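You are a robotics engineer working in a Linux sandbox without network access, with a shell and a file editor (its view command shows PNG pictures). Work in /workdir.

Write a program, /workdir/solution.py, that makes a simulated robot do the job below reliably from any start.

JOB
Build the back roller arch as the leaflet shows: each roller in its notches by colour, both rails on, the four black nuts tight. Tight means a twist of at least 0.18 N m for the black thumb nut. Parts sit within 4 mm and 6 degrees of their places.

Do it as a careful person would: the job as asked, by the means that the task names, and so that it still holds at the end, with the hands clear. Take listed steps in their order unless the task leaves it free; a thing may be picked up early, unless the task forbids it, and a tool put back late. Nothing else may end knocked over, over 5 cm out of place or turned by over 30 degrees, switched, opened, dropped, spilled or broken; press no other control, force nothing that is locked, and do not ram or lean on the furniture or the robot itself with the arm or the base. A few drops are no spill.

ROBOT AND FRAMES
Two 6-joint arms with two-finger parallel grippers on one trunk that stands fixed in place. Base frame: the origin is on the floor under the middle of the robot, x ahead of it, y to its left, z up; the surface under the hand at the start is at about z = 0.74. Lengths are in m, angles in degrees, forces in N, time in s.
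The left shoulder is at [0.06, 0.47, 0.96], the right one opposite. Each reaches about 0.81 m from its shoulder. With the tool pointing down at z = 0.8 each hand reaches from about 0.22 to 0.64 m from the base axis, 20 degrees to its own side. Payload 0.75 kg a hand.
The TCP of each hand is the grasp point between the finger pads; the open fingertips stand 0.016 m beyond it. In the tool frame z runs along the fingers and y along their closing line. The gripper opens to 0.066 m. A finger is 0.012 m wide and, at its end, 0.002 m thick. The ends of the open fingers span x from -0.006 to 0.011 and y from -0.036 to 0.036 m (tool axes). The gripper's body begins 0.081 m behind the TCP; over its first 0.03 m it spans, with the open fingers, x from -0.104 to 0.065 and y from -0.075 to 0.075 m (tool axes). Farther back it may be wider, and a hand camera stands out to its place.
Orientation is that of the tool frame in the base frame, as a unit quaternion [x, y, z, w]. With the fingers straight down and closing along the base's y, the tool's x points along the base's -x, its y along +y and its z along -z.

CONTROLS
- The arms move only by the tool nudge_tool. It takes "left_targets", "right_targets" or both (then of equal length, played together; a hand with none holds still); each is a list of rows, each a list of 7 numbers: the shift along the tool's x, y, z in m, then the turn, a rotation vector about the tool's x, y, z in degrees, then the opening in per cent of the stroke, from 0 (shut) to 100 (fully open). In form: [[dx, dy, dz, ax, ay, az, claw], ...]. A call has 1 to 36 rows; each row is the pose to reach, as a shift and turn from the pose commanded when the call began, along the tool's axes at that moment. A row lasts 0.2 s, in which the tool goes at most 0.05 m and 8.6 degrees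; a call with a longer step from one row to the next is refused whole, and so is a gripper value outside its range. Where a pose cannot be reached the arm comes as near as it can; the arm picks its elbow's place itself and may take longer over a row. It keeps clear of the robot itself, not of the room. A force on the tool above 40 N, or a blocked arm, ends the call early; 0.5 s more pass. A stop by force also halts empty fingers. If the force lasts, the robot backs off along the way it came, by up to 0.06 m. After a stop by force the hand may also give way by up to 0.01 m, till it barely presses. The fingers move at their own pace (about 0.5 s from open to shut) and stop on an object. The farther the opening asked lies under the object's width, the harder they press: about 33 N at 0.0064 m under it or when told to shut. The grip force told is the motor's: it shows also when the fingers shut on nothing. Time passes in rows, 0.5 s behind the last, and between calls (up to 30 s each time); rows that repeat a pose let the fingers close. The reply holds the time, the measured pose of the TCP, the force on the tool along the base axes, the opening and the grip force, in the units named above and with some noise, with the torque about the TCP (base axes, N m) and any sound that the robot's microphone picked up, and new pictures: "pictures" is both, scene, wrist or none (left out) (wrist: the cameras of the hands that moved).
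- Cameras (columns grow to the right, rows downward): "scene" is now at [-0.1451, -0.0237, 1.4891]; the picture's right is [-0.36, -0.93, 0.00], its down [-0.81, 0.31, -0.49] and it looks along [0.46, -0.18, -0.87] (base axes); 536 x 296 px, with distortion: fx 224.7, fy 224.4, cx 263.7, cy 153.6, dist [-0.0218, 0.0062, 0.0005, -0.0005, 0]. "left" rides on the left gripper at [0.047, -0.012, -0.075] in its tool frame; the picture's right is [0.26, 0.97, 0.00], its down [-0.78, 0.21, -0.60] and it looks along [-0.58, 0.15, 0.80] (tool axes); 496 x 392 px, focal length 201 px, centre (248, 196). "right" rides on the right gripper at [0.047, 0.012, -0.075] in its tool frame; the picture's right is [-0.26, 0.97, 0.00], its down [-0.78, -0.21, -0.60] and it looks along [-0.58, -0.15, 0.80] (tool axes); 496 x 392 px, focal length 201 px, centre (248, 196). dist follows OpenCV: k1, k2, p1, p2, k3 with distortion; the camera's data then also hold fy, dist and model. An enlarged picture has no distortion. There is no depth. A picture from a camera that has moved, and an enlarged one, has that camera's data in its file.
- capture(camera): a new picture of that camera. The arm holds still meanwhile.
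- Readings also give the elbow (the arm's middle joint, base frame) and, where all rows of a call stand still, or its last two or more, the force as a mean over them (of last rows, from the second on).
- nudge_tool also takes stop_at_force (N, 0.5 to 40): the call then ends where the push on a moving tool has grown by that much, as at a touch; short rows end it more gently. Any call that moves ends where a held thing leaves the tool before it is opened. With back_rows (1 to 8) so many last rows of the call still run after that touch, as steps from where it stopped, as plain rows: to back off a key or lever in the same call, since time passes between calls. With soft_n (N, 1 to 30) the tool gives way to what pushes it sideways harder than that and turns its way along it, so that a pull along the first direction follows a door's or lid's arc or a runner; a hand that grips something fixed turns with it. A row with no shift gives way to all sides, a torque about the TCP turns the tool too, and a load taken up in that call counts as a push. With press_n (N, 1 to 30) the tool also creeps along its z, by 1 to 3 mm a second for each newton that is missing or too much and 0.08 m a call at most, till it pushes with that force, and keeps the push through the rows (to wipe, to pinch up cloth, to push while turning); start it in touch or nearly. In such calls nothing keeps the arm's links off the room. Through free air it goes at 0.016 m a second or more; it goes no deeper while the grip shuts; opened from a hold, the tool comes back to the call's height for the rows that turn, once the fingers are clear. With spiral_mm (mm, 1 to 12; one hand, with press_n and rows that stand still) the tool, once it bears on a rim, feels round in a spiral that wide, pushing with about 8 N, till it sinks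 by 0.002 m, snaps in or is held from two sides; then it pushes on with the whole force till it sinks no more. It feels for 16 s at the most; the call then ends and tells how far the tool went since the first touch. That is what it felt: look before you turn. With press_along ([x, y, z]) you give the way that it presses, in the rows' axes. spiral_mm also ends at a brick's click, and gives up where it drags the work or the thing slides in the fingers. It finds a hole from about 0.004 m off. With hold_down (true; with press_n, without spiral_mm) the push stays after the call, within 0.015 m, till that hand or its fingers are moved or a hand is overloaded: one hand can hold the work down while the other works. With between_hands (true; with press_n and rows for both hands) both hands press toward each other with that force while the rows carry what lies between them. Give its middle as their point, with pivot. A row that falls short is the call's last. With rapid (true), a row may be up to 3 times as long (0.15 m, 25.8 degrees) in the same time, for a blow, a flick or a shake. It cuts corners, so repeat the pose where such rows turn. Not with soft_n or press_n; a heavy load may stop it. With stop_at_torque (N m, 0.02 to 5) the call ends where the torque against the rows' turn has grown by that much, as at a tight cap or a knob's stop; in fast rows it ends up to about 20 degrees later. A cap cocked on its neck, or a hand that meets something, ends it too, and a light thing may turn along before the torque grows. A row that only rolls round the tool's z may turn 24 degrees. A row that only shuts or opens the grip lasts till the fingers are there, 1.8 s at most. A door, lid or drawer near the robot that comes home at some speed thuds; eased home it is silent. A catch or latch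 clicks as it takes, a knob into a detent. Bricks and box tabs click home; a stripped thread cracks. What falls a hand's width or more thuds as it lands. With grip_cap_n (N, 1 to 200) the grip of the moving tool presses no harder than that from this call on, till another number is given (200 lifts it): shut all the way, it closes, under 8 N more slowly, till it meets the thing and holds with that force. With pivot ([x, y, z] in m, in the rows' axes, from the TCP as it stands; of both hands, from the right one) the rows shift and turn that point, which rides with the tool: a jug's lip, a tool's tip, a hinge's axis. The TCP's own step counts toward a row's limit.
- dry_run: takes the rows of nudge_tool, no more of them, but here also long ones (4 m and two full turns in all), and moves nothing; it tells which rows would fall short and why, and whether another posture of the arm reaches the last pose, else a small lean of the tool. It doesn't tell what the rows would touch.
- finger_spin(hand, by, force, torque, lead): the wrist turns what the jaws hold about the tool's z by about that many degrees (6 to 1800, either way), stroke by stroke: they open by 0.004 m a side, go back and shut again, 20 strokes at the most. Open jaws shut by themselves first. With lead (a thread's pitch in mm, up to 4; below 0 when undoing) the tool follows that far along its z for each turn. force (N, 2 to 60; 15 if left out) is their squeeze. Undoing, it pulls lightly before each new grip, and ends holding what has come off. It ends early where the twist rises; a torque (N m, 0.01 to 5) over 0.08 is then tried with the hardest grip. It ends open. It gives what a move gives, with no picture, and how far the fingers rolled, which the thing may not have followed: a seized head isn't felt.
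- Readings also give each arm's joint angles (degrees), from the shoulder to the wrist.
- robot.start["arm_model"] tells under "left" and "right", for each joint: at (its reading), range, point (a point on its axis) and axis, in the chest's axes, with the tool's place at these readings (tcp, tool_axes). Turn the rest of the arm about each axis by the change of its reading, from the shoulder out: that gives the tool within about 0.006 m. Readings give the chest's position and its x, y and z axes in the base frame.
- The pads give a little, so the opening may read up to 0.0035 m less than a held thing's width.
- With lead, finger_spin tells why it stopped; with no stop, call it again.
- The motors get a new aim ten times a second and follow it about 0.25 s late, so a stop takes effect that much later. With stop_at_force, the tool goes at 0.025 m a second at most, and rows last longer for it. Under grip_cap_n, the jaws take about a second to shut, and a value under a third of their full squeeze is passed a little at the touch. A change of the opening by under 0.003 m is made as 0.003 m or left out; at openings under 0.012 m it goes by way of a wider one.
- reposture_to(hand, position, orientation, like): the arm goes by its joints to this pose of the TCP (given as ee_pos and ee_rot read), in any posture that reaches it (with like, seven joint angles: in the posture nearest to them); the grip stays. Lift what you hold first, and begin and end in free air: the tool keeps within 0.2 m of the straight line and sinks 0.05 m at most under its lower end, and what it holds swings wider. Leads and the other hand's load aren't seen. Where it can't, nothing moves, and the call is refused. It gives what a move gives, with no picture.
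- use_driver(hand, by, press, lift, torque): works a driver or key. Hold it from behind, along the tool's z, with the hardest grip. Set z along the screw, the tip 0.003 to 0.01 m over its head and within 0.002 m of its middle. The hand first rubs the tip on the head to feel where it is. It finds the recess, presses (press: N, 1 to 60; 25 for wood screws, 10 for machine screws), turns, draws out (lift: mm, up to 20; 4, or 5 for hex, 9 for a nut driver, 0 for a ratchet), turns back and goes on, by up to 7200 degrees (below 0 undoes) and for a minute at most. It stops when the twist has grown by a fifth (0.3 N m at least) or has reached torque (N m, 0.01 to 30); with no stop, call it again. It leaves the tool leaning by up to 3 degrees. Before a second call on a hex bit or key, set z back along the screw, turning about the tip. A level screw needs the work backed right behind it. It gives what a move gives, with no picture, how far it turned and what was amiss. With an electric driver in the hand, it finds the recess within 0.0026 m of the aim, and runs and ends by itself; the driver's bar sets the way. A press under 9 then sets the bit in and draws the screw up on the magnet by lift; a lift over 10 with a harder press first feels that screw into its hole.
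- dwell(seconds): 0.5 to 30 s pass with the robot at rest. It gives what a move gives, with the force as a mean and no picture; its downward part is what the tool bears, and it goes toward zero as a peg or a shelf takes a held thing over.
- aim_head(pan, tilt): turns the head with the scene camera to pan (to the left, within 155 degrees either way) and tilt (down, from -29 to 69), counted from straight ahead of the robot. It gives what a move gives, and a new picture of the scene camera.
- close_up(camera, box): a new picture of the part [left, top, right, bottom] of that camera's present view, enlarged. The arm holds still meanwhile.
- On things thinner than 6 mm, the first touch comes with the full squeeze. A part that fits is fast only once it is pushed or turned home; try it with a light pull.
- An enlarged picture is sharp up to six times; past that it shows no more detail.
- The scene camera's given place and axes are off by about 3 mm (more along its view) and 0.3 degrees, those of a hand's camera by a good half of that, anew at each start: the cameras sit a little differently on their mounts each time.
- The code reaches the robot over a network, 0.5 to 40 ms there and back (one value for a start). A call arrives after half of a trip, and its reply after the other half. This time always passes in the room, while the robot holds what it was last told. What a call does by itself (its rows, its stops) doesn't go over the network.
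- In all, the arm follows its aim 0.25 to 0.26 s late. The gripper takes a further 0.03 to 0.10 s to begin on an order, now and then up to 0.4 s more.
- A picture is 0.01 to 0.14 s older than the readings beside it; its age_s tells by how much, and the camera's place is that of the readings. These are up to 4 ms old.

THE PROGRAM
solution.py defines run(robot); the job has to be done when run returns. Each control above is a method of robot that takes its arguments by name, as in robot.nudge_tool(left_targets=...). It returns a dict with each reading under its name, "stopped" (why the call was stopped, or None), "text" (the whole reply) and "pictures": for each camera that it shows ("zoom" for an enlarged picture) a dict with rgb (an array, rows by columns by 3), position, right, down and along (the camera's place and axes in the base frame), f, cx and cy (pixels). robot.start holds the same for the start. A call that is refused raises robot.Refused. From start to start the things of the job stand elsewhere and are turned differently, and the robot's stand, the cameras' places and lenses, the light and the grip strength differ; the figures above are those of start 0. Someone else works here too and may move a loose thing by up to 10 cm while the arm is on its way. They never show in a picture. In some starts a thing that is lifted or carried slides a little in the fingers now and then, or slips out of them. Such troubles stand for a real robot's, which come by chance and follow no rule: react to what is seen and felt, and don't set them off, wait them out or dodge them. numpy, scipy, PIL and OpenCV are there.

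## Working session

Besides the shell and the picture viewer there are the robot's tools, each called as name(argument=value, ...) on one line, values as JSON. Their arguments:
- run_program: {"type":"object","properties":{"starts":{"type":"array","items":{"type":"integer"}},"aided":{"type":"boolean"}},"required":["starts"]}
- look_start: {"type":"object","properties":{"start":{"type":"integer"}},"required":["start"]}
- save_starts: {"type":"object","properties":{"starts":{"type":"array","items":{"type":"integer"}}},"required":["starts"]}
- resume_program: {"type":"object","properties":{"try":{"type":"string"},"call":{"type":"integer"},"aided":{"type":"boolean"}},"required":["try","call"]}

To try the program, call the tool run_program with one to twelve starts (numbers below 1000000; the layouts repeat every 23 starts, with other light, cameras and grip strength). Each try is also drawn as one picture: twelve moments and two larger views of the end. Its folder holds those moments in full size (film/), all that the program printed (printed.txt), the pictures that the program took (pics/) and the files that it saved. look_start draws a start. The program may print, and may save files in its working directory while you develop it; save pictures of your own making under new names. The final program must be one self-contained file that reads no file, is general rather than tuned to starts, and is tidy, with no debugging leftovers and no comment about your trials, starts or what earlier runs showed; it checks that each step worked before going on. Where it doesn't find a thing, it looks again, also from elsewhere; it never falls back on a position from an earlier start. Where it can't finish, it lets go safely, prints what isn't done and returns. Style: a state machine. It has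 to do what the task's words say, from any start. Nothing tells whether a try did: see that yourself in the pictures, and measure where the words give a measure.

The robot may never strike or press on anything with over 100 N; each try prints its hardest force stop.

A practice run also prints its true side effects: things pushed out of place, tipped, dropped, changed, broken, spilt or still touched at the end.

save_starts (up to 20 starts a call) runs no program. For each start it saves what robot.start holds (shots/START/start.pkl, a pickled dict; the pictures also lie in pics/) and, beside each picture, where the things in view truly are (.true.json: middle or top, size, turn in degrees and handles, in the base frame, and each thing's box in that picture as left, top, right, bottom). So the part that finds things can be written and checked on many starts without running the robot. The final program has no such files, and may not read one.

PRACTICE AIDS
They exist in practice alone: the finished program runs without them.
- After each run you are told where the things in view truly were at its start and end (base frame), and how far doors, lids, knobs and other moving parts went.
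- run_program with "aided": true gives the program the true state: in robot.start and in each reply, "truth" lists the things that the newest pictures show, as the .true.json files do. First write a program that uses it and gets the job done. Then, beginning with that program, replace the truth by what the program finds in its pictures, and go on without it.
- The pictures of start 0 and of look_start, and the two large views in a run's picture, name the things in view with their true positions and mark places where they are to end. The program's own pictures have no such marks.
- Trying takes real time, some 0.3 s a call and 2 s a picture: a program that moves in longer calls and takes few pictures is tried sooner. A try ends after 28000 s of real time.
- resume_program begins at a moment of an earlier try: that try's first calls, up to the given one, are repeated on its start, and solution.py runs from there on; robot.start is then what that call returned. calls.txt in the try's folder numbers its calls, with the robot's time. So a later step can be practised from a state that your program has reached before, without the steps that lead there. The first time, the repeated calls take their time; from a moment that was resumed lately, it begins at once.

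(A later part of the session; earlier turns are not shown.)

```bash
cd /workdir/dev; cat p5_arm.py p6_bench.py
```

```text
# ---------------------------------------------------------------- arms

OPEN = 0.066
PINCH = pose((0.003, 0, 0.011), (0, 0.8 * DEG, 0))  # amid the pads near their tips, in line with the wrist
CLEAR_Z = TABLE_Z + 0.135
PLAY = 0.05
STIFFNESS = np.array([1.0, 1.0, 1.0, 0.4, 0.4, 0.3]) / DEG


def friction(side, q):
    """How far each aim must lead its joint to bear the weight, and how much more to move it either way."""
    lever = levers(side, q)
    load = lever[1] @ (2.17, 0.07, 0.83)
    sag = np.array([0.07, 0.35 - load, 0, -0.45 - 1.6 * lever[3, 2], -0.15 - 1.2 * lever[4, 2], 0.18])
    return sag * DEG, np.array([0.17, 0.23 + 0.68 * load, 0.38, 0.13, 0.17, 0.15]) * DEG


def eased(steps):
    """Shares of a way, with shorter steps at both ends."""
    count = int(np.ceil(steps)) + (2 if steps > 2 else 0) or 1
    sizes = np.minimum(np.minimum(np.arange(1, count + 1), np.arange(count, 0, -1)), 3)
    return np.cumsum(sizes) / sizes.sum()


def tool_pose(position, heading, pitch=0.0, roll=0.0):
    """Pinches a point from above with the camera toward the heading; pitch and roll swing the tips ahead and left."""
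    return pose(position, rot((0, 0, heading)) @ rot((roll, 0, 0)) @ rot((0, -pitch, 0)) @ DOWN) @ inv(PINCH)


class Arm:
    """One arm. Its pose is the true one, as far as the cameras have shown how it differs from the readings."""

    def __init__(self, call, start, belief, side):
        self.call, self.belief, self.side = call, belief, side
        self.base = Body(belief, spread(1.5, 0.1), pose(shoulder(side)))
        self.mean = np.zeros(15)  # six joint offsets, six shares of play, three flexes under weight
        self.slot = belief.add(self, np.diag(np.r_[0.8, 0.8, 1, 3, 2, 3, [PLAY] * 6, [0.7] * 3] * DEG) ** 2)
        self.q = read_joints(side, start)
        self.read(start)
        mount = inv(forward(side, self.q)) @ camera_pose(start["pictures"][side])
        self.camera = Body(belief, spread(2, 0.25), mount, self)
        self.aim = forward(side, self.q)
        self.claw = OPEN
        self.bias, self.extra_band = np.zeros(6), np.zeros(6)

    # where it is

    def read(self, reply):
        q = read_joints(self.side, reply)
        kept = np.exp(-np.abs(q - self.q).sum() / (25 * DEG))
        self.mean[6:12] *= kept
        play = slice(self.slot.start + 6, self.slot.start + 12)
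        self.belief.fade(play, kept, np.eye(6) * (PLAY * DEG) ** 2 * (1 - kept ** 2))
        self.q, self.gap, self.torque = q, reply[self.side + "_finger_gap"], np.array(reply[self.side + "_torque"])

    def error_slopes(self, q):
        return np.hstack([np.eye(6), np.eye(6), np.diag(levers(self.side, q)[:, 2])[:, [1, 2, 4]]])

    def misplacement(self):
        return self.base.pose @ pose(-shoulder(self.side))

    def pose_at(self, q):
        return self.misplacement() @ forward(self.side, q + self.error_slopes(q) @ self.mean)

    @property
    def pose(self):
        return self.pose_at(self.q)

    def state(self):
        by_error = self.error_slopes(self.q)
        _, axes, places = chain(self.side, self.q + by_error @ self.mean)
        slopes = self.base.state()[1]
        slopes[:, self.slot] = np.vstack([np.cross(places, axes).T, axes.T]) @ by_error
        return self.pose, slopes

    def correct(self, step):
        self.mean += step

    def joints_for(self, tool):
        """The readings at which the tool truly has this pose, or None if it can't be reached."""
        true = inverse(self.side, inv(self.misplacement()) @ tool)
        if true is None:
            return None
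        q = true - self.error_slopes(true) @ self.mean
        q = true - self.error_slopes(q) @ self.mean
        return q if (q > JOINT_LOW).all() and (q < JOINT_HIGH).all() else None

    def strain(self, *tools):
        """How near the worst of these poses is to the end of the arm's reach: 0 if well within, inf if beyond."""
        joints = [self.joints_for(tool) for tool in tools]
        if any(q is None for q in joints):
            return np.inf
        room = np.minimum(joints - JOINT_LOW, JOINT_HIGH - joints).min(0) / DEG
        return np.square(np.maximum(0, 1 - room / (5, 5, 24, 12, 12, 12))).sum()

    def bearing(self, point):
        """The heading from the shoulder to a point."""
        x, y, _ = point - shoulder(self.side)
        return np.arctan2(y, x)

    def reach(self, tool):
        q = self.joints_for(tool)
        if q is None:
            raise Trouble("a pose is out of reach")
        return q

    # how it is driven

    def aim_for(self, q, way=0, push=(0, 0, 0)):
        """The aim that brings the joints to q, moving them the given ways, and presses with the given force."""
        sag, band = friction(self.side, q)
        tool, axes, places = chain(self.side, q)
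        lead = np.cross(axes, tool[:3, 3] - places) @ push / STIFFNESS
        return forward(self.side, q + sag + self.bias + (band + self.extra_band) * way + lead)

    def send(self, aims, **options):
        """Plays these aims, putting in more rows where a step is too long."""
        filled = [self.aim]
        for aim in aims:
            last = filled[-1]
            step = twist(inv(last) @ aim)
            count = int(max(np.linalg.norm(step[:3]) / 0.045, np.linalg.norm(step[3:]) / (8 * DEG))) + 1
            filled += [blend(last, aim, (k + 1) / count) for k in range(count)]
        for first in range(1, len(filled), 36):
            back, self.aim = inv(self.aim), filled[first:first + 36][-1]
            rows = [[*np.round(twist(back @ aim) / [1, 1, 1, DEG, DEG, DEG], 7).tolist(), 100 * self.claw / OPEN]
                    for aim in filled[first:first + 36]]
            reply = self.call("nudge_tool", pictures="none", **{self.side + "_targets": rows}, **options)
            if reply["stopped"]:
                self.aim = forward(self.side, self.q)
                raise Stopped(reply["stopped"])

    def follow(self, path, free=True, push=(0, 0, 0), **options):
        """Takes the joints along a path, lets them come to rest and eases off; in free air it learns from the miss."""
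        start = self.q
        ways = np.clip(np.diff([start] + list(path), axis=0) * len(path) / (0.04 * DEG), -1, 1)
        aims = [self.aim_for(q, way) for q, way in zip(path, ways)]
        self.send(aims + [self.aim_for(path[-1], ways[-1], push)] * 2 + [self.aim_for(path[-1], 0, push)], **options)
        if free:
            moved = (self.q - start) * ways[-1] > 0.05 * DEG
            miss = np.clip(path[-1] - self.q, -0.6 * DEG, 0.6 * DEG) * (moved | (np.abs(ways[-1]) == 1))
            self.bias += 0.3 * miss
            self.extra_band += 0.08 * miss * ways[-1]

    def straight(self, start, end, step):
        """Joint readings along a straight way of the tool."""
        way = twist(inv(start) @ end)
        length = max(np.linalg.norm(way[:3]), 0.25 * np.linalg.norm(way[3:]))
        return [self.reach(blend(start, end, share)) for share in eased(length / step)]

    def swing(self, start, end, step=0.035):
        """A straight way in the joints, in which the tool goes about one step a row."""
        turn = np.abs(end - start)
        length = max(apart(forward(self.side, end), forward(self.side, start)), 0.55 * turn[:3].max(), 0.2 * turn.sum())
        return [start + (end - start) * share for share in eased(length / step)]

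    def go(self, target, step=0.01, **how):
        self.follow(self.straight(self.pose, target, step), **how)

    def above(self, tool):
        """The pose over this one that is clear of everything on the table, drawn in if the arm is too short."""
        high = raised(tool, max(0, CLEAR_Z - tool[2, 3]))
        inward = unit((shoulder(self.side) - high[:3, 3]) * (1, 1, 0))
        for drawn_in in np.arange(0, 0.08, 0.005):
            if self.strain(shifted(high, drawn_in * inward)) < 0.6:
                return shifted(high, drawn_in * inward)
        return high

    def travel(self, target, step=0.035):
        """Goes up, across and down to the target."""
        out, over = self.above(self.pose), self.above(target)
        path = self.straight(self.pose, out, 0.02) if apart(self.pose, out) > 0.002 else [self.q]
        path += self.swing(path[-1], self.reach(over), step)
        self.follow(path + (self.straight(over, target, 0.02) if apart(over, target) > 0.002 else []))

    def settle(self, target, within, tries=8):
        """Corrects till the tool is within so many m of the target sideways (three times that in height)."""
        for _ in range(tries):
            if np.linalg.norm((target[:3, 3] - self.pose[:3, 3]) * (1, 1, 0.33)) < within:
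                return True
            goal = self.reach(target)
            self.follow([np.where(np.abs(goal - self.q) > within * np.array([1, 1.5, 1, 2, 2, 4]), goal, self.q)])
        return False

    def set_claw(self, opening, rows=2, **options):
        self.claw = float(np.clip(opening, 0, OPEN))
        self.send([self.aim] * rows, **options)


# ---------------------------------------------------------------- the bench: parts, seats and cameras

SURE, GONE = 0.5, 0.45
ON_TABLE = {FRAME: spread((4, 4, 0.3), (0.15, 0.1, 2)), RAIL: spread((4, 4, 0.4), (1, 0.1, 2)),
            ROLLER: spread((4, 4, 2.5), (2, 0.3, 6)), NUT: spread((4, 4, 0.3), (0.5, 0.5, 1))}
STILL = spread((0.2, 0.2, 0), (0, 0, 0.05))
NUDGED = {FRAME: spread((4, 4, 0), (0, 0, 1.5)), RAIL: spread((6, 6, 0), (0, 0, 2)),
          ROLLER: spread((5, 5, 2), (2, 0, 6)), NUT: spread((6, 6, 0), 0)}
IN_SEAT = {RAIL: spread((0.5, 0.5, 0.2), (0.4, 0.05, 0.15)), ROLLER: spread((0.6, 1.2, 0.7), (0.3, 0.1, 0.5)),
           NUT: spread((0.2, 0.2, 0.4), 0.3)}
LEAFLET = ("black", "teal", "beige")  # the pairs of rollers, from the top of the arch outward


class Part(Body):
    def __init__(self, belief, name, shape, colour):
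        super().__init__(belief, ON_TABLE[shape])
        self.name, self.shape, self.colour = name, shape, colour
        self.found, self.taken_from, self.failures = False, None, 0

    @property
    def loose(self):
        return self.found and self.parent is None


class Seat:
    """A place in the frame for one part. The frame's x points to the robot's left and its y toward the robot."""

    def __init__(self, name, shape, colour, u, v, z):
        self.name, self.shape, self.colour, self.place = name, shape, colour, pose(np.array([u, v, z]) * MM)
        self.part, self.tried, self.done = None, False, False


def stages():
    """The seats, grouped in the leaflet's order."""
    rollers = [[Seat(f"{side} {colour} roller", ROLLER, colour, k * u, 0, floor + ROLLER.AXLE)
                for side, k in SIDES.items()] for colour, (u, floor) in zip(LEAFLET, FRAME.NOTCHES)]
    walls = {"far": -FRAME.STUD[1], "near": FRAME.STUD[1]}
    rails = [Seat(f"{wall} rail", RAIL, "brown", 0, v, FRAME.FLAT) for wall, v in walls.items()]
    nuts = [Seat(f"{wall} {side} nut", NUT, "black", k * FRAME.STUD[0], v, FRAME.FLAT + RAIL.THICK)
            for wall, v in walls.items() for side, k in SIDES.items()]
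    return rollers + [rails, nuts]


class Bench:
    """Keeps track of the arms and the parts."""

    def __init__(self, robot):
        self.robot, self.belief = robot, Belief()
        self.arms = {side: Arm(self.call, robot.start, self.belief, side) for side in SIDES}
        self.head = Body(self.belief, spread(0.01, 0.001))
        self.scene_camera = Body(self.belief, spread((3, 3, 5), 0.3), parent=self.head)
        self.frame = Part(self.belief, "frame", FRAME, "wood")
        self.rollers = [Part(self.belief, colour + " roller", ROLLER, colour) for colour in 2 * LEAFLET[::-1]]
        self.rails = [Part(self.belief, "rail", RAIL, "brown") for _ in range(2)]
        self.nuts = [Part(self.belief, "nut", NUT, "black") for _ in range(4)]
        self.parts = [self.frame] + self.rollers + self.rails + self.nuts
        self.stages = stages()
        self.seats = sum(self.stages, [])

    def call(self, control, **arguments):
        reply = getattr(self.robot, control)(**arguments)
        if "left_ee_pos" in reply:
            for arm in self.arms.values():
                arm.read(reply)
        return reply

    def other(self, arm):
        return self.arms["left" if arm.side == "right" else "right"]

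    def spares(self, seat):
        """The loose parts that suit a seat."""
        return [part for part in self.parts if part.loose and (part.shape, part.colour) == (seat.shape, seat.colour)]

    def obstacles(self, *ignored):
        return np.vstack([apply(part.pose, part.shape.corners) for part in self.parts
                          if part.found and part not in ignored])

    # pictures

    def aim_head(self, pan, tilt=47.0):
        self.overview = self.call("aim_head", pan=float(pan), tilt=float(tilt))["pictures"]["scene"]
        self.head.mean = camera_pose(self.overview)

    def close_up(self, name, camera, picture, point, zoom):
        """An enlarged picture round a point, given a whole picture of that camera."""
        seen = apply(inv(camera.pose), point)
        size = np.array(picture["rgb"].shape[1::-1])
        half = size / 2 / zoom
        middle = np.clip(seen[:2] / seen[2] * picture["f"] + (picture["cx"], picture["cy"]), half, size - half)
        return self.call("close_up", camera=name, box=np.r_[middle - half, middle + half].tolist())["pictures"]["zoom"]

    def scene_view(self, point, zoom):
        return View(self.close_up("scene", self.scene_camera, self.overview, point, zoom), self.scene_camera)

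    def hand_view(self, arm, point=None, zoom=3):
        """A view from a hand: whole, or enlarged round a point."""
        if point is None:
            picture = self.call("capture", camera=arm.side)["pictures"][arm.side]
        else:
            picture = self.close_up(arm.side, arm.camera, self.robot.start["pictures"][arm.side], point, zoom)
        return View(picture, arm.camera, Hand(arm.gap))

    # fitting

    def fit(self, view, part):
        others = [(other.shape, other.pose) for other in self.parts if other.found and other is not part]
        others += [(Hand(arm.gap, whole=True), arm.pose) for arm in self.arms.values() if arm.camera is not view.camera]
        return Fit(view, part.shape, part.colour, *self.belief.expect(view.camera, part),
                   [(shape, inv(place) @ part.pose) for shape, place in others])

    def observe(self, view, part):
        """Learns a part's pose from a view if it fits there. Gives the fit."""
        fit = self.fit(view, part)
        if fit.quality > SURE:
            self.belief.learn(view.camera, part, fit.pose, fit.cov)
        return fit

    def track(self, views, part, *shifts):
        """Follows a part, with all that is seated in it, taking a larger shift only if it fits clearly better.

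        Gives how well it fits, or nan if it is out of sight.
        """
        group = [part] + [other for other in self.parts if other.parent is part and other.found]
        sights = list(itertools.product(views, group))
        before, tried = self.belief.snapshot(), []
        for rank, shift in enumerate(shifts):
            self.belief.restore(before)
            part.loosen(shift)
            fits = [self.observe(*sight) for sight in sights]
            counts = [min(fit.count, 120) for fit in fits]
            if sum(counts) > 25:
                quality = np.average([fit.quality for fit in fits], weights=counts)
                tried.append((quality - 0.04 * rank, quality, self.belief.snapshot()))
                sights = [sights[k] for k in np.argsort(counts)[::-1] if counts[k]]
        _, quality, after = max(tried, key=lambda trial: trial[0], default=(0, np.nan, before))
        self.belief.restore(after if quality > SURE else before)
        return quality

    def look(self, *arms):
        """Takes views from these hands and follows the frame in them."""
        views = [self.hand_view(arm) for arm in arms]
        self.follow_frame(views)
        return views

    def follow_frame(self, views):
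        for seat in self.seats:
            if seat.done:
                seat.part.put(self.frame.pose @ seat.place, IN_SEAT[seat.shape], self.frame)
        return self.track(views, self.frame, STILL, NUDGED[FRAME])

    # finding

    def search(self, view):
        """Looks through a view for the parts whose places aren't known."""
        for kind in dict.fromkeys((part.shape, part.colour) for part in self.parts if not part.found):
            missing = [part for part in self.parts if (part.shape, part.colour) == kind and not part.found]
            for seat in self.seats:
                if missing and (seat.shape, seat.colour) == kind and self.find_seated(view, seat, missing[0]):
                    missing.pop(0)
            finds = []
            for place in hunt(view, *kind, 4 + 3 * len(missing)) if missing else []:
                missing[0].put(place, ON_TABLE[kind[0]])
                fit = self.fit(view, missing[0])
                if fit.quality > 0.56 and fit.count > 40:
                    finds.append((fit.quality, view.camera.pose @ fit.pose))
            for _, place in sorted(finds, key=lambda find: -find[0]):
                if missing and self.vacant(kind[0], place):
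                    missing[0].put(place, ON_TABLE[kind[0]])
                    missing[0].found = self.observe(view, missing[0]).quality > SURE
                    missing = [part for part in missing if not part.found]

    def find_seated(self, view, seat, part):
        """Whether a part that was lost at a seat is in it after all."""
        if seat.part or not seat.tried or not self.frame.found:
            return False
        doubt = spread((0, 0, 3), 0) if seat.shape is NUT else 0
        part.put(self.frame.pose @ seat.place, IN_SEAT[seat.shape] + doubt, self.frame)
        fit = self.fit(view, part)
        if fit.quality > 0.6 and fit.count > 40:
            self.observe(view, part)
            seat.part, seat.done, part.found = part, seat.shape is not NUT, True
        return part.found

    def vacant(self, shape, place):
        """Whether a part could be there without running through a known one."""
        spots = apply(place, shape.spots)
        return not any(part.shape.holds(apply(inv(part.pose), spots)).mean() > 0.15 for part in self.parts if part.found)

    def review(self, view):
        """Confirms the loose parts in a view, forgets those that are gone and looks for the missing ones."""
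        if self.frame.found and self.follow_frame([view]) < GONE:
            self.frame.found = False
        for part in self.parts[1:]:
            if part.loose and self.track([view], part, STILL, NUDGED[part.shape]) < GONE:
                part.found = False
        self.search(view)

    def park(self, arm):
        home = tool_pose((0.24, 0.44 * SIDES[arm.side], 1.05), -0.2 * SIDES[arm.side])
        if apart(arm.pose, home) > 0.05:
            arm.travel(home)

    def look_from_head(self):
        for arm in self.arms.values():
            self.park(arm)
        self.aim_head(0)
        self.review(self.scene_view((0.52, -0.03, TABLE_Z), 2.2))
        middle = self.frame.pose[1, 3] if self.frame.found else 0
        for side in SIDES.values():
            self.review(self.scene_view((0.52, middle + 0.16 * side, TABLE_Z), 3.3))

    def look_from_above(self, x, y):
        """Looks down at a spot on the table with the nearer hand."""
        arm = self.arms["left" if y > 0 else "right"]
        self.park(self.other(arm))
        spot = np.array([x, y, TABLE_Z + 0.17])
        poses = [tool_pose(spot, arm.bearing(spot), pitch * DEG) for pitch in (25, 35, 45)]
        arm.claw = OPEN
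        arm.travel(min(poses, key=arm.strain))
        self.review(self.hand_view(arm))
```

```bash
cd /workdir/dev; cat p7_skills.py
```

```text
# ---------------------------------------------------------------- handling

PITCHES = np.arange(0, 41, 5) * DEG


def cheapest(options, what):
    """The rest of the option whose first item, its cost, is the least."""
    best = min(options, key=lambda option: option[0], default=[np.inf])
    if not np.isfinite(best[0]):
        raise Trouble(f"no way to reach the {what}")
    return best[1:]


def effort(arm, *tools):
    """What it costs an arm to work at these poses."""
    return 4 * arm.strain(*tools, *(raised(tool, 0.06) for tool in tools))


def crowding(tool, hand, points):
    """A cost for the points that would be in the way of the hand."""
    points = apply(inv(tool), points)
    return 0.3 * min(hand.holds(points).sum(), 15) + 5 * GRIPPER_BODY.holds(points).any()


def aligned(tool, held, place, axis):
    """The pose next to this one at which the held part has its origin and one axis as the place has them."""
    has, wanted = (tool @ held.mean)[:3, axis], place[:3, axis]
    tool = pose(turn=np.cross(has, wanted) * np.sign(has @ wanted)) @ tool
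    return shifted(tool, place[:3, 3] - (tool @ held.mean)[:3, 3])


class Skill:
    """What the steps share: picking a part up, following it in the fingers and letting it go."""
    WIDTH = OPENING = RELEASE = GRIP_POINT = None

    def __init__(self, bench):
        self.bench, self.frame = bench, bench.frame
        self.arm = self.part = self.seat = None

    @property
    def place(self):
        return self.frame.pose @ self.seat.place

    def sight(self):
        """Makes sure that the part still lies where the hand is heading."""
        views = self.bench.look(self.arm)
        if not self.bench.track(views, self.part, STILL, NUDGED[self.part.shape]) > SURE:
            self.part.found = False
            raise Trouble(f"the {self.part.name} is not where it was")

    def pick(self, grip):
        """Takes the part with the tool pose that grip gives for the part's pose."""
        arm, part = self.arm, self.part
        self.bench.park(self.bench.other(arm))
        arm.claw = self.OPENING
        arm.travel(raised(grip(part.pose), 0.07))
        self.sight()
        arm.go(raised(grip(part.pose), 0.035))
        self.sight()
        arm.settle(raised(grip(part.pose), 0.035), 1 * MM)
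        arm.go(grip(part.pose))
        self.sight()
        arm.settle(grip(part.pose), 1.5 * MM, 3)
        arm.set_claw(0, 4)
        self.check_grip()
        part.taken_from, pads = part.pose, arm.pose @ PINCH
        between = inv(pads) @ part.pose
        between[1, 3] -= apply(between, self.GRIP_POINT)[1]
        part.put(pads @ between, spread((2, 0.25, 2), (1.5, 3, 1.5), inv(between)), arm)

    def check_grip(self):
        if abs(self.arm.gap - self.WIDTH) > 0.003:
            self.lose("is not between the fingers")

    def lose(self, how):
        self.part.put(self.part.pose, ON_TABLE[self.part.shape])
        self.part.found = False
        raise Trouble(f"the {self.part.name} {how}")

    def follow_held(self, views):
        """Follows the part as it may have slid between the pads."""
        self.check_grip()
        pads = inv(self.part.mean) @ PINCH
        slides = [spread((s, 0.05 * s, s), (0.3 * s, s, 0.3 * s), pads) for s in (0.2, 2.5, 8)]
        return self.bench.track(views, self.part, *slides)

    def lift(self, height):
        self.arm.go(raised(self.arm.pose, height))
        self.watch()

    def watch(self):
        self.follow_held(self.bench.look(self.arm))

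    def let_go(self):
        self.arm.go(self.arm.pose, free=False)
        self.arm.set_claw(self.RELEASE, 3)
        self.frame.loosen(spread((0.6, 0.6, 0), (0, 0, 0.2)))

    def leave_seated(self):
        self.part.put(self.place, IN_SEAT[self.part.shape], self.frame)
        self.seat.part, self.seat.done = self.part, True


class FrameShift(Skill):
    """Slides the empty frame by its near wall to where both arms reach its studs well."""
    WIDTH, OPENING, RELEASE = 0.0157, 0.034, 0.024

    def best_place(self):
        bench, now = self.bench, self.frame.pose
        rest = np.array(list(itertools.product((-32, 0, 32), (-62, 62), [0]))) * MM
        things = [(apply(part.pose, rest if part.shape is ROLLER else part.shape.spots),
                   0.010 if part.shape is ROLLER else 0.026) for part in bench.parts[1:] if part.found]
        points = np.concatenate([some[:, 0] + 1j * some[:, 1] for some, _ in things])
        margins = np.concatenate([np.full(len(some), margin) for some, margin in things])
        steps = np.array(list(itertools.product(np.arange(-0.14, 0.001, 0.004), np.arange(-0.06, 0.061, 0.006),
                                                np.arange(-22, 23, 2) * DEG)))

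        def placed(share):
            moved = steps * share + (now[0, 3], now[1, 3], yaw_of(now))
            return moved[:, :1] + 1j * moved[:, 1:2], np.exp(1j * moved[:, 2:])

        def clearance(middle, way):
            local = (points - middle) / way
            return np.hypot(np.maximum(np.abs(local.real) - FRAME.LENGTH * MM, 0),
                            np.maximum(np.abs(local.imag) - FRAME.OUTER * MM, 0))

        least = np.minimum(margins, clearance(*placed(0))[0] - 1e-6)
        free = np.all([(clearance(*placed(share)) >= least).all(1) for share in (0.25, 0.5, 0.75, 1)], axis=0)
        middle, way = placed(1)
        far_studs = middle + way * (np.array([1, -1]) * FRAME.STUD[0] - 1j * FRAME.STUD[1]) * MM
        reaches = np.abs(far_studs - [complex(*shoulder(side)[:2]) for side in SIDES])
        moves = np.linalg.norm(steps * (1, 1, 0.18), axis=1)
        costs = np.maximum(reaches, 0.57).max(1) + 0.3 * reaches.mean(1) + 0.1 * moves + 0.1 * np.abs(way.real[:, 0])
        best = np.argmin(np.where(free, costs, np.inf))
        if costs[best] < costs[np.argmin(moves)] - 0.008:
            return flat(middle[best, 0].real, middle[best, 0].imag, np.angle(way[best, 0]))
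        return None

    def work(self):
        goal, self.part = self.best_place(), self.frame
        if goal is None:
            return
        options = []
        for arm, u, pitch in itertools.product(self.bench.arms.values(), (0, 48, 96), PITCHES):
            point = np.array([u * SIDES[arm.side], FRAME.STUD[1], FRAME.FLAT + arc(u) - 8]) * MM
            grip = tool_pose(point, np.pi * (arm.side == "left"), pitch)
            options.append((effort(arm, self.frame.pose @ grip, goal @ grip) + 2 * pitch + u / 96, arm, point, grip))
        self.arm, self.GRIP_POINT, grip = cheapest(options, "frame")
        self.pick(lambda place: place @ grip)
        try:
            self.arm.go(goal @ inv(self.frame.mean), 0.008, free=False)
            self.follow_held([self.bench.hand_view(self.arm)])
            self.arm.go(goal @ inv(self.frame.mean), 0.004, free=False)
            self.let_go()
        finally:
            now = self.frame.pose
            self.frame.put(flat(now[0, 3], now[1, 3], yaw_of(now)), ON_TABLE[FRAME])
        self.arm.go(raised(self.arm.pose, 0.05))
        self.sight()


class RollerFit(Skill):
    """Carries a roller by one ball and lowers its axle into a pair of notches."""
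    WIDTH, OPENING, RELEASE = 0.0425, 0.053, 0.048

    def ball_grip(self, place, end, pitch, roll=0.0):
        along = end * place[:3, 1]
        return tool_pose(place[:3, 3] - ROLLER.BALL_AT * MM * along, np.arctan2(along[1], along[0]), pitch, roll)

    def plan(self, seats):
        options, hand = [], Hand(self.OPENING)
        spares = {part: self.bench.obstacles(part) for part in self.bench.spares(seats[0])}
        for arm, pitch in itertools.product(self.bench.arms.values(), PITCHES[:-1]):
            takings, placings = [], []
            for part, end, roll in itertools.product(spares, (1, -1), np.arange(-20, 21, 10) * DEG):
                grip = self.ball_grip(part.pose, end, pitch, roll)
                cost = effort(arm, grip) + 3 * abs(roll) + 0.3 * (end * part.pose[0, 1] < 0) + part.failures
                if np.isfinite(cost):
                    takings.append((cost + crowding(grip, hand, spares[part]), part, (end, pitch, roll)))
            for seat, lean in itertools.product(seats, PITCHES[2:7]):
                roll = -np.sign(seat.place[0, 3]) * lean
                grip = self.ball_grip(self.frame.pose @ seat.place, -1, pitch, roll)
                placings.append((effort(arm, grip) + 2 * abs(lean - 15 * DEG), seat, roll))
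            for (taking, part, how), (placing, seat, roll) in itertools.product(takings, placings):
                cost = taking + placing + 2 * abs(pitch - 12 * DEG) + 2 * apart(part.pose, self.frame.pose @ seat.place)
                options.append((cost, seat, arm, part, how, pitch, roll))
        self.seat, self.arm, self.part, self.taking, self.pitch, self.roll = cheapest(options, seats[0].name)
        self.GRIP_POINT = np.array([0, -self.taking[0] * ROLLER.BALL_AT * MM, 0])

    def over_seat(self, height):
        tool = self.ball_grip(self.place, -1, self.pitch, self.roll)
        return raised(aligned(tool, self.part, self.place, 1), height)

    def axle_misses(self):
        """How far the axle is from its seat in each notch (frame axes)."""
        now = inv(self.place) @ self.part.pose
        ends = np.outer((1, -1), (0, FRAME.STUD[1] * MM, 0))
        return apply(now, ends * np.sign(now[1, 1])) - ends

    def lower(self):
        """Gives whether the axle went down into both notches."""
        for _ in range(3):
            self.arm.go(self.over_seat(0.019), 0.008)
            self.arm.settle(self.over_seat(0.019), 1 * MM, 4)
            self.watch()
            if np.abs(self.axle_misses()[:, :2]).max() < 1.8 * MM:
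                break
        self.arm.go(self.over_seat(0.001), 0.005, free=False)
        self.watch()
        return np.abs(self.axle_misses()).max() < 0.006

    def work(self, seats):
        self.plan(seats)
        arm, part = self.arm, self.part
        self.pick(lambda place: self.ball_grip(place, *self.taking))
        self.lift(0.06)
        arm.travel(self.over_seat(0.055))
        self.watch()
        if not any(self.lower() for _ in range(4)):
            raise Trouble(f"the {part.name} does not go into its notches")
        self.let_go()
        part.put(self.place, IN_SEAT[ROLLER])
        self.seat.tried = True
        arm.go(backed(arm.pose, 0.03), 0.008, free=False)
        arm.go(raised(arm.pose, 0.02))
        views = self.bench.look(arm)
        part.put(self.place, IN_SEAT[ROLLER], self.frame)
        if not self.bench.track(views, part, STILL, spread(7, (7, 0, 7))) > SURE:
            self.lose("is not in its notches")
        if np.abs(self.axle_misses()).max() > 0.0065:
            part.put(part.pose, ON_TABLE[ROLLER])
            raise Trouble(f"the {part.name} lies beside its notches")
        self.leave_seated()


class RailFit(Skill):
    """Holds a rail near one end and threads it on two studs, far end first, while the other hand watches."""
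    WIDTH, OPENING, RELEASE = 0.015, 0.036, 0.022
    GRIP_POINT = np.array([146, 0, arc(146) + 5.5]) * MM
    STUD = (FRAME.STUD_TOP - FRAME.FLAT) * MM

    def lengthwise(self, seat, arm):
        """A seat's pose with its x toward the end that this arm holds."""
        return self.frame.pose @ seat.place @ pose(turn=(0, 0, np.pi * (arm.side == "right")))

    def plan(self, seats):
        ends = [pose(), pose(turn=(0, 0, np.pi))]
        ways = {}
        for seat in seats:
            for part, arm, end, pitch in itertools.product(self.bench.spares(seat), self.bench.arms.values(), ends,
                                                           PITCHES[2:7]):
                grip = tool_pose(self.GRIP_POINT, np.pi, pitch)
                cost = effort(arm, part.pose @ end @ grip, self.lengthwise(seat, arm) @ grip) + 2 * abs(pitch - 20 * DEG)
                cost += (part.pose @ end @ grip)[0, 3]
                ways.setdefault((seat, part), []).append((cost, seat, arm, part, end, grip))
        best = {key: min(some, key=lambda way: way[0]) for key, some in ways.items()}

        def left_over(seat, part):
            return min((way[0] for key, way in best.items() if key[0] is not seat and key[1] is not part), default=0)

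        options = [(way[0] + min(left_over(*key), 100) + 0.01 * seats.index(key[0]), *way[1:]) for key, way in best.items()]
        self.seat, self.arm, self.part, end, self.grip = cheapest(options, "rail")
        self.part.put(self.part.pose @ end, ON_TABLE[RAIL])

    def over_seat(self, far, near):
        """The tool's pose with the rail's two holes so high above their seats."""
        slope = np.arcsin((far - near) / (2 * RAIL.HOLE * MM))
        return self.lengthwise(self.seat, self.arm) @ pose((0, 0, (far + near) / 2), (0, slope, 0)) @ inv(self.part.mean)

    def hole_misses(self):
        """How far the far and the near hole are from their seats."""
        holes = np.outer((-1, 1), (RAIL.HOLE * MM, 0, 0))
        return apply(inv(self.lengthwise(self.seat, self.arm)) @ self.part.pose, holes) - holes

    def far_stud(self):
        return apply(self.lengthwise(self.seat, self.arm), (-RAIL.HOLE * MM, 0, self.STUD))

    def bring_watcher(self):
        self.watcher, along = self.bench.other(self.arm), yaw_of(self.lengthwise(self.seat, self.arm))
        options = []
        for aside, pitch in itertools.product(np.arange(-60, 61, 15) * DEG, PITCHES[5:]):
            tool = backed(tool_pose(self.far_stud(), along + aside, pitch), 0.085)
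            options.append((effort(self.watcher, tool) + abs(aside) + 2 * abs(pitch - 30 * DEG), tool))
        self.watcher.claw = OPEN
        self.watcher.travel(*cheapest(options, "far stud"))

    def watch_both(self, close=False):
        views = [self.bench.hand_view(arm) for arm in (self.arm, self.watcher)]
        if close:
            views.append(self.bench.hand_view(self.watcher, self.far_stud()))
        self.bench.follow_frame(views)
        self.follow_held(views)

    def line_up(self, hole, far, near):
        """Hovers till that hole is over its stud."""
        for _ in range(5):
            self.arm.go(self.over_seat(far, near), 0.004, free=hole == 0)
            self.watch_both(close=hole == 0)
            if np.linalg.norm(self.hole_misses()[hole, :2]) < 1 * MM:
                break

    def press_on(self, hole, far, near):
        """Lowers the rail and gives whether that hole went over its stud."""
        self.arm.go(self.over_seat(far, near), 0.004, free=False)
        self.watch_both()
        miss = self.hole_misses()[hole]
        return miss[2] < self.STUD - 3 * MM and np.linalg.norm(miss[:2]) < 2.5 * MM

    def thread(self):
        """Gives whether both holes went over their studs."""
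        self.arm.go(self.over_seat(0.029, 0.034), 0.005)
        self.watch_both()
        self.line_up(0, 0.024, 0.030)
        if not self.press_on(0, 0.012, 0.026):
            return False
        for _ in range(3):
            self.line_up(1, 0.009, 0.024)
            if self.press_on(1, 0.006, 0.011):
                return self.press_on(0, 0.002, 0.003)
        return False

    def work(self, seats):
        self.plan(seats)
        arm, part = self.arm, self.part
        self.pick(lambda place: place @ self.grip)
        self.lift(0.03)
        self.swing_round(self.over_seat(0.05, 0.055))
        self.watch()
        self.bring_watcher()
        self.watch_both(close=True)
        if not any(self.thread() for _ in range(5)):
            raise Trouble("the rail does not go over the studs")
        self.let_go()
        part.put(self.place, IN_SEAT[RAIL])
        self.seat.tried = True
        arm.go(raised(arm.pose, 0.05))
        views = self.bench.look(arm, self.watcher)
        part.put(self.lengthwise(self.seat, arm), IN_SEAT[RAIL], self.frame)
        quality = self.bench.track(views, part, STILL, spread(5, (4, 2, 2)))
        if not quality > SURE or np.abs(self.hole_misses()).max() > 0.004:
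            self.lose("does not lie on its wall")
        self.leave_seated()

    def swing_round(self, target):
        """Turns the rail where it is clear of the leaflet, then carries it to the target."""
        arm = self.arm
        start, end = (arm.above(tool) for tool in (arm.pose, target))
        nearer = min((start, end), key=lambda tool: tool[0, 3])[:3, 3] - (0.015, 0, 0)
        stops = [start, pose(nearer, start[:3, :3]), pose(nearer, end[:3, :3])]
        arm.follow([q for a, b in zip([arm.pose] + stops, stops) for q in arm.straight(a, b, 0.022)])
        arm.travel(target, 0.025)


class NutFit(Skill):
    """Sets a nut on a stud, runs it down stroke by stroke and tightens it."""
    WIDTH, OPENING, RELEASE = 0.0245, 0.042, 0.035
    GRIP_POINT = np.array([0, 0, 0.010])
    STUD = (FRAME.STUD_TOP - FRAME.FLAT - RAIL.THICK) * MM
    LEAD, TIGHT = 1 * MM, 0.28

    def knob_grip(self, place, heading, pitch):
        return tool_pose(apply(place, self.GRIP_POINT), heading, pitch)

    def headings(self, arm, place, pitch):
        """The range of headings through which an arm can turn a nut at this place, from the highest down."""
        points, middle = self.bench.obstacles(), arm.bearing(place[:3, 3])

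        def fine(turn):
            tool = self.knob_grip(place, middle + turn, pitch)
            return arm.strain(tool) < 0.33 and not GRIPPER_BODY.holds(apply(inv(tool), points)).any()

        ends = [list(itertools.takewhile(fine, way * np.arange(0, 111, 5) * DEG)) for way in (1, -1)]
        return (middle + ends[0][-1], ends[0][-1] - ends[1][-1]) if ends[0] else (middle, 0)

    def best_stroke(self, arm, place):
        """The pitch, first heading and span of the best stroke."""
        strokes = [(pitch, *self.headings(arm, place, pitch)) for pitch in PITCHES]
        return max(strokes, key=lambda stroke: min(stroke[2], 130 * DEG) - 2.5 * stroke[0] - 9 * (stroke[2] == 0))

    def plan(self, seat):
        self.seat, options, hand = seat, [], Hand(self.OPENING)
        for arm, pitch in itertools.product(self.bench.arms.values(), PITCHES):
            first, span = self.headings(arm, self.place, pitch)
            for part in self.bench.spares(seat) if span else []:
                points = self.bench.obstacles(part)
                for aside in np.arange(-90, 91, 15) * DEG:
                    heading = arm.bearing(part.pose[:3, 3]) + aside
                    grip = self.knob_grip(part.pose, heading, pitch)
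                    cost = effort(arm, grip) + 2 * pitch + 0.3 * abs(aside) + 1 / span + apart(part.pose, self.place)
                    if np.isfinite(cost):
                        options.append((cost + crowding(grip, hand, points), arm, part, heading, pitch, first, span))
        self.arm, self.part, self.heading, self.pitch, first, self.span = cheapest(options, seat.name)
        self.span = min(self.span, 120 * DEG)
        self.first = min(first, self.arm.bearing(self.place[:3, 3]) + self.span / 2)

    def over_stud(self, height):
        tool = self.knob_grip(self.place, self.first, self.pitch)
        return raised(aligned(tool, self.part, self.place, 2), self.STUD + height)

    def miss(self):
        return (inv(self.place) @ self.part.pose)[:3, 3]

    def lower(self):
        """Gives whether the nut went over the stud's end."""
        for _ in range(4):
            self.arm.go(self.over_stud(0.003), 0.004)
            self.arm.settle(self.over_stud(0.003), 0.5 * MM, 5)
            self.watch()
            if np.linalg.norm(self.miss()[:2]) < 0.9 * MM:
                break
        self.arm.go(self.over_stud(-0.006), 0.002, free=False)
        self.arm.go(self.arm.pose, free=False, push=(0, 0, -3))
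        self.watch()
        return self.miss()[2] < self.STUD - 3 * MM and np.linalg.norm(self.miss()[:2]) < 2 * MM

    def start(self, seat):
        self.plan(seat)
        self.pick(lambda place: self.knob_grip(place, self.heading, self.pitch))
        self.lift(0.04)
        self.follow_held([self.bench.hand_view(self.arm, apply(self.part.pose, self.GRIP_POINT))])
        self.arm.travel(self.over_stud(0.03))
        self.watch()
        self.arm.go(self.over_stud(0.009))
        self.watch()
        if not any(self.lower() for _ in range(5)):
            raise Trouble("the nut does not go onto the stud")
        grip, height = self.over_stud(self.miss()[2] - self.STUD), self.miss()[2]
        self.part.put(raised(self.place, height), spread((0.2, 0.2, 1), 0.3), self.frame)
        seat.part, seat.tried = self.part, True
        self.stroke(grip, self.span)
        self.let_go()

    def stroke(self, grip, span):
        """Turns the nut clockwise from this grip. Gives whether the twist rose on the way."""
        rate = (4 if span < 121 * DEG else 7.3) * DEG
        path = [self.arm.reach(turned(grip, self.place[:3, 3], -span * share)) for share in eased(span / rate)]
        try:
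            self.arm.follow(path, free=False, push=(0, 0, -1), stop_at_torque=0.15)
        except Stopped as stop:
            if "torque" not in str(stop):
                raise
            return True
        finally:
            done = abs(wrap(yaw_of(self.arm.pose @ inv(grip)) + span / 2) - span / 2)
            self.part.mean = raised(self.part.mean, -min(self.LEAD * done / (2 * np.pi), max(self.miss()[2], 0)))
        return False

    def regrip(self, heading, pitch):
        """Brings the open fingers round the nut to a new heading and shuts them. Gives the tool's pose."""
        arm = self.arm
        grip = self.knob_grip(self.part.pose, heading, pitch)
        if apart(arm.pose, grip) < 0.03:
            middle = arm.bearing(self.place[:3, 3])
            now = middle + wrap(yaw_of(arm.pose @ pose(turn=DOWN)) - middle)
            lean = np.arccos(np.clip(-(arm.pose @ PINCH)[2, 2], -1, 1))
            shares = eased(np.hypot(heading - now, 2 * (pitch - lean)) / (7.5 * DEG))
            arm.follow([arm.reach(self.knob_grip(self.part.pose, now + (heading - now) * share,
                                                 lean + (pitch - lean) * share)) for share in shares])
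        else:
            self.bench.park(self.bench.other(arm))
            arm.claw = self.RELEASE
            arm.travel(raised(grip, 0.03))
            self.bench.look(arm)
            arm.go(self.knob_grip(self.part.pose, heading, pitch))
        self.part.put(raised(self.place, self.miss()[2]), spread((0.2, 0.2, 0.5), 0.3), self.frame)
        self.bench.look(arm)
        grip = self.knob_grip(self.part.pose, heading, pitch)
        arm.settle(grip, 1 * MM, 4)
        arm.set_claw(0, 3)
        if abs(arm.gap - self.WIDTH) > 0.003:
            self.seat.part = None
            self.lose("is not on its stud")
        return grip

    def twist(self):
        """The clockwise twist that the hand puts on the nut, by the torques about the upright and the tool's axis."""
        return (self.arm.torque[2] - self.arm.torque @ self.arm.pose[:3, 2]) / 2

    def tighten(self, grip, span):
        """Turns on in small steps. Gives whether the twist came to that of a tight nut."""
        seen = []
        for turn in np.arange(5 * DEG, min(span, 70 * DEG), 3.5 * DEG):
            self.arm.go(turned(grip, self.place[:3, 3], -turn), 0.03, free=False, push=(0, 0, -1))
            seen.append(self.twist())
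            if len(seen) > 1 and np.mean(seen[-2:]) > self.TIGHT:
                break
        say('tighten', np.round(np.array(seen) * 100).astype(int))
        return max(np.convolve(seen, (0.5, 0.5))) > 0.8 * self.TIGHT

    def screw(self, seat):
        self.seat, self.part = seat, seat.part
        strokes = [(self.best_stroke(arm, self.place), arm) for arm in self.bench.arms.values()]
        (pitch, first, span), self.arm = max(strokes, key=lambda way: way[0][2] - way[0][0])
        say('stroke', self.arm.side, pitch / DEG, first / DEG, span / DEG)
        if span == 0:
            raise Trouble(f"no way to turn the {seat.name}")
        middle, resists, tight = self.arm.bearing(self.place[:3, 3]), False, False
        for _ in range(int(10 * 2 * np.pi / min(span, 120 * DEG))):
            used = min(span, (220 if self.miss()[2] > 1.6 * MM else 120) * DEG)
            grip = self.regrip(np.clip(middle + used / 2, first - span + used, first), pitch)
            if resists and self.miss()[2] < 1.5 * MM:
                tight, resists = self.tighten(grip, used), False
            else:
                resists = self.stroke(grip, used)
                if resists: say('resists', self.miss() * 1000)
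            self.let_go()
            if tight:
                self.leave_seated()
                self.arm.go(raised(self.arm.pose, 0.03))
                return
        raise Trouble(f"the {seat.name} does not come tight")

    def work(self, seats):
        seat = next((seat for seat in seats if seat.part), seats[0])
        if not seat.part:
            self.start(seat)
        self.screw(seat)
```

```bash
cd /workdir/dev; cat p8_job.py devlog.py lg.py mk.sh ed.py; nproc; ls ../runs | tail -30
```

```text
# ---------------------------------------------------------------- the job

class Job:
    """A state machine: each state does its work and gives the next state."""
    SKILLS = {ROLLER: RollerFit, RAIL: RailFit, NUT: NutFit}
    PATIENCE = 14

    def __init__(self, robot):
        self.robot, self.bench = robot, Bench(robot)
        self.skill, self.troubles, self.frame_set = None, 0, False

    def run(self):
        state = self.survey
        while state:
            try:
                state = state()
            except (Trouble, self.robot.Refused) as trouble:
                print("Trouble:", trouble)
                self.troubles += 1
                state = self.recover if self.troubles < self.PATIENCE + 3 else self.report

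    def open_seats(self):
        """The unfinished seats of the first unfinished stage."""
        return next(filter(None, ([seat for seat in stage if not seat.done] for stage in self.bench.stages)), [])

    def lacking(self):
        """Whether something is still to be found for the next step."""
        seats = [seat for seat in self.open_seats() if not seat.part]
        return not self.bench.frame.found or bool(seats) and len(self.bench.spares(seats[0])) < len(seats)

    def survey(self):
        self.bench.look_from_head()
        if self.lacking():
            return self.search
        return self.assemble if self.frame_set else self.set_frame

    def search(self):
        middle = self.bench.frame.pose[1, 3] if self.bench.frame.found else 0
        for x, aside in ((0.45, 0.25), (0.6, 0.25), (0.5, 0.05), (0.45, -0.25), (0.6, -0.25), (0.5, -0.05)):
            self.bench.look_from_above(x, middle + aside)
            if not self.lacking():
                break
        return self.assemble if self.frame_set else self.set_frame

    def set_frame(self):
        self.skill = FrameShift(self.bench)
        self.skill.work()
        self.frame_set = True
        return self.assemble

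    def assemble(self):
        seats = self.open_seats()
        self.skill = self.SKILLS[seats[0].shape](self.bench)
        self.skill.work(seats)
        if not self.open_seats():
            return self.finish
        return self.survey if self.lacking() or self.open_seats()[0].shape is not seats[0].shape else self.assemble

    def recover(self):
        for arm in self.bench.arms.values():
            for part in self.bench.parts:
                if part.parent is arm:
                    part.put(part.pose, ON_TABLE[part.shape])
                    part.found = False
            if arm.claw == 0:
                arm.set_claw(arm.gap + 0.01)
        return self.survey if self.troubles < self.PATIENCE else self.finish

    def finish(self):
        for arm in self.bench.arms.values():
            self.bench.park(arm)
        return self.report

    def report(self):
        undone = [seat.name for seat in self.bench.seats if not seat.done]
        print("Not done: " + ", ".join(undone) if undone else "The arch is built.")


def run(robot):
    Job(robot).run()


# ---------------------------------------------------------------- DEV ONLY
import pickle, time, traceback
np.set_printoptions(precision=2, suppress=True, linewidth=200)
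class Log:
    def __init__(s,robot):
        s.robot=robot; s.start=robot.start; s.Refused=robot.Refused; s.log=[('start',{},s.strip(robot.start))]; s.n=0; s.notes=[]; s.last=robot.start; s.t=0
    def strip(s,r):
        r=dict(r); r['pictures']={c:{k:(v if k!='rgb' else cv2.imencode('.png',v)[1]) for k,v in p.items()} for c,p in (r.get('pictures') or {}).items()}; return r
    def __getattr__(s,name):
        def f(**kw):
            r=getattr(s.robot,name)(**kw);r['_pic']=s.n+1;[p.__setitem__('n',s.n+1) for p in (r.get('pictures') or {}).values()]; s.n+=1; s.last=r; s.t=r.get('t',s.t)
            if r.get('stopped'): print('   !! stopped',s.n,r['stopped'])
            s.log.append((name,kw,s.strip(r))); return r
        return f
    def save(s): pickle.dump(s.log,open('log.pkl','wb')); pickle.dump(s.notes,open('notes.pkl','wb'))
LOG=None
def say(*a): print(f'[{LOG.n} t{LOG.t:.0f}]',*[f'{x:.2f}' if isinstance(x,float) else x for x in a])
def truth(name,r=None): return [t for t in (r or LOG.last).get('truth',[]) if name in t['name']]
def mmdeg(T): return twist(T)/[MM,MM,MM,DEG,DEG,DEG]
_obs=Bench.observe
def _observe(self,view,part):
    before=inv(view.camera.pose)@part.pose
    fit=_obs(self,view,part)
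    if fit.count:
        px,_,_,_,sh=fit.project(fit.pose)
        LOG.notes.append(('fit',view.n,part.name,fit.quality,fit.count,px[sh].astype(np.float32),mmdeg(inv(before)@fit.pose),np.sqrt(np.diag(fit.cov))/[MM,MM,MM,DEG,DEG,DEG],fit.pose,fit.points[sh].astype(np.float32),fit.tint))
    return fit
Bench.observe=_observe
_vi=View.__init__
def _vinit(self,picture,*a):
    self.n=picture.get('n',0);_vi(self,picture,*a)
View.__init__=_vinit
_tr=Bench.track
def _track(self,views,part,*shifts):
    p0=part.pose;q=_tr(self,views,part,*shifts)
    LOG.notes.append(('track',views[-1].n,part.name,q,mmdeg(inv(p0)@part.pose),'held' if isinstance(part.parent,Arm) else 'seated' if part.parent else 'loose'))
    return q
Bench.track=_track
DBG=None
def dbg(*a):
    global DBG
    if DBG is None: DBG=open('dbg.txt','w')
    print(f'[{LOG.n} t{LOG.t:.0f}]',*[f'{x:.2f}' if isinstance(x,float) else str(x).replace('\n','') for x in a],file=DBG,flush=True)
say=dbg
def wrapm(cls,name,show):
    f=getattr(cls,name)
    def g(self,*a,**k):
        r=f(self,*a,**k);dbg(cls.__name__+'.'+name,*show(self,r,*a));return r
    setattr(cls,name,g)
_print=print
def print(*a,**k):
    if 'file' not in k and LOG: dbg('PRINT',*a);_print(f'[{LOG.n}]',*a,**k)
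    else: _print(*a,**k)
lastq=lambda n=2:np.array([x[3] for x in LOG.notes if x[0]=='track'][-n:])
wrapm(Bench,'look_from_head',lambda s,r:['missing',[p.name for p in s.parts if not p.found]])
wrapm(Bench,'look_from_above',lambda s,r,*a:[a,'missing',[p.name for p in s.parts if not p.found]])
wrapm(FrameShift,'best_place',lambda s,r:[mmdeg(s.frame.pose),None if r is None else mmdeg(r)])
wrapm(FrameShift,'work',lambda s,r:[mmdeg(s.frame.pose)])
wrapm(Skill,'sight',lambda s,r:[s.part.name,lastq()])
wrapm(Skill,'pick',lambda s,r,*a:[s.part.name,s.arm.side,s.arm.gap*1000,s.part.taken_from[:3,3]*1000])
wrapm(Skill,'follow_held',lambda s,r,*a:[lastq(),'in hand',apply(inv(PINCH)@s.part.mean,s.GRIP_POINT)*1000,'d',[x for x in LOG.notes if x[0]=='track'][-1][4].round(1),
   'miss',(s.axle_misses() if isinstance(s,RollerFit) else s.hole_misses() if isinstance(s,RailFit) else s.miss() if isinstance(s,NutFit) else np.zeros(1)).ravel().round(4)*1000])
wrapm(RollerFit,'plan',lambda s,r,*a:[s.seat.name,s.arm.side,s.pitch/DEG,s.roll/DEG,s.taking[2]/DEG])
wrapm(RailFit,'plan',lambda s,r,*a:[s.seat.name,s.arm.side,np.arccos(-s.grip[2,2])/DEG])
wrapm(NutFit,'plan',lambda s,r,*a:[s.seat.name,s.arm.side,s.pitch/DEG,s.first/DEG,s.span/DEG])
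wrapm(NutFit,'regrip',lambda s,r,*a:[lastq(),s.miss()*1000,'off',mmdeg(inv(r)@s.arm.pose).round(1),s.arm.gap*1000,'frame',mmdeg(s.frame.pose)[[0,1,5]].round(1)])
_ls=Skill.leave_seated
def _leave(s):
    dbg('SEATED',s.seat.name,lastq(),mmdeg(inv(s.place)@s.part.pose).round(1));_ls(s)
Skill.leave_seated=_leave
def main(robot): Job(robot).run();print('t',LOG.t,'cpu',round(time.process_time()))
def run(robot):
    global LOG
    LOG=robot=Log(robot)
    try: main(robot)
    except Exception: traceback.print_exc(file=__import__('sys').stdout)
    finally: robot.save()
import pickle,cv2,numpy as np,glob
def load(run):
    if not run.startswith('/'): run=sorted(glob.glob(f'/workdir/runs/{run}*'))[0]
    L=pickle.load(open(run+'/log.pkl','rb'))
    for e in L:
        for c,p in e[2].get('pictures',{}).items():
            if 'rgb' in p and p['rgb'].ndim<3: p['rgb']=cv2.imdecode(p['rgb'],cv2.IMREAD_COLOR)
    return L
def pic(L,i): return list(L[i][2]['pictures'].values())[0]
def mont(ims,cols,out='/workdir/v/a.png',sc=1,labels=None):
    o=[]
    for k,im in enumerate(ims):
        im=np.ascontiguousarray(im[...,::-1])
        if sc!=1: im=cv2.resize(im,None,fx=sc,fy=sc,interpolation=cv2.INTER_CUBIC if sc>1 else cv2.INTER_AREA)
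        if labels is not None: cv2.putText(im,str(labels[k]),(3,14),cv2.FONT_HERSHEY_SIMPLEX,0.5,(0,255,255),1)
        o.append(im)
    h=max(i.shape[0] for i in o); w=max(i.shape[1] for i in o)
    rows=(len(o)+cols-1)//cols
    M=np.zeros((rows*h,cols*w,3),np.uint8)
    for k,i in enumerate(o): M[k//cols*h:k//cols*h+i.shape[0],k%cols*w:k%cols*w+i.shape[1]]=i
    cv2.imwrite(out,M)
def show(L,idx,cols=4,sc=1,out='/workdir/v/a.png'):
    mont([pic(L,i)['rgb'] for i in idx],cols,out,sc,idx)
def notes(run):
    if not run.startswith('/'): run=sorted(glob.glob(f'/workdir/runs/{run}*'))[0]
    return pickle.load(open(run+'/notes.pkl','rb'))
def over(run,idx=None,cols=4,sc=1,dots=True,out='/workdir/v/a.png',pr=False):
    L=load(run);N=notes(run);ims=[]
    allp=[i for i,e in enumerate(L) if e[0] in('capture','close_up')]
    if idx is None: idx=allp
    elif isinstance(idx,tuple): idx=[i for i in allp if idx[0]<=i<=idx[1]]
    for i in idx:
        im=pic(L,i)['rgb'];im=cv2.resize(im,None,fx=sc,fy=sc,interpolation=cv2.INTER_CUBIC if sc>=1 else cv2.INTER_AREA);y=28
        for n in {(m[2],m[4]>0,round(float(m[5][:,0].mean())/60) if 'roller' in m[2] or 'nut' in m[2] else 0):m for m in N if m[0]=='fit' and m[1]==i}.values():
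            if True:
                col=(0,255,0) if n[3]>.5 else (255,0,0)
                if pr: print(i,n[2],round(n[3],2),n[4],n[6].round(1),n[7].round(2))
                if dots:
                    for u in n[5]*sc-.5: cv2.circle(im,(int(u[0]*16),int(u[1]*16)),8,col,-1,cv2.LINE_AA,4)
                    cv2.putText(im,f'{n[2][:7]} {n[3]:.2f}',(3,y),cv2.FONT_HERSHEY_SIMPLEX,0.38,col,1);y+=12
        ims.append(im)
    mont(ims,cols,out,1,idx)
if __name__=='__main__':
    import sys;np.set_printoptions(suppress=True,linewidth=200)
    over(sys.argv[1],*[eval(a) for a in sys.argv[2:]])
#!/bin/bash
cd /workdir/dev; cat p1_kin.py p2_shapes.py p3_belief.py p4_vision.py p5_arm.py p6_bench.py $(ls p7*.py p8*.py 2>/dev/null) devlog.py $1 > ../solution.py; python3 -c "import sys;sys.path.insert(0,'..');import solution"
def sub(f,*pairs):
    s=open(f).read()
    for a,b in zip(pairs[::2],pairs[1::2]):
        assert s.count(a)==1,(f,s.count(a),a)
        s=s.replace(a,b)
    open(f,'w').write(s)
def between(f,a,b,new):
    s=open(f).read();assert s.count(a)==1,(f,s.count(a),a);i=s.index(a);j=s.index(b,i+1) if b else len(s)
    open(f,'w').write(s[:i]+new+s[j:])
2
004_start1
005_start0
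006_start0
007_start0
007_start5
008_start101
008_start3
008_start40
009_start0
010_start14
010_start17
010_start19
010_start2
010_start20
010_start21
010_start7
010_start9
011_start1
012_start3
013_start3
014_start26
015_start26
016_start1
016_start3
016_start6
016_start9
017_start1
017_start3
017_start6
017_start9
```

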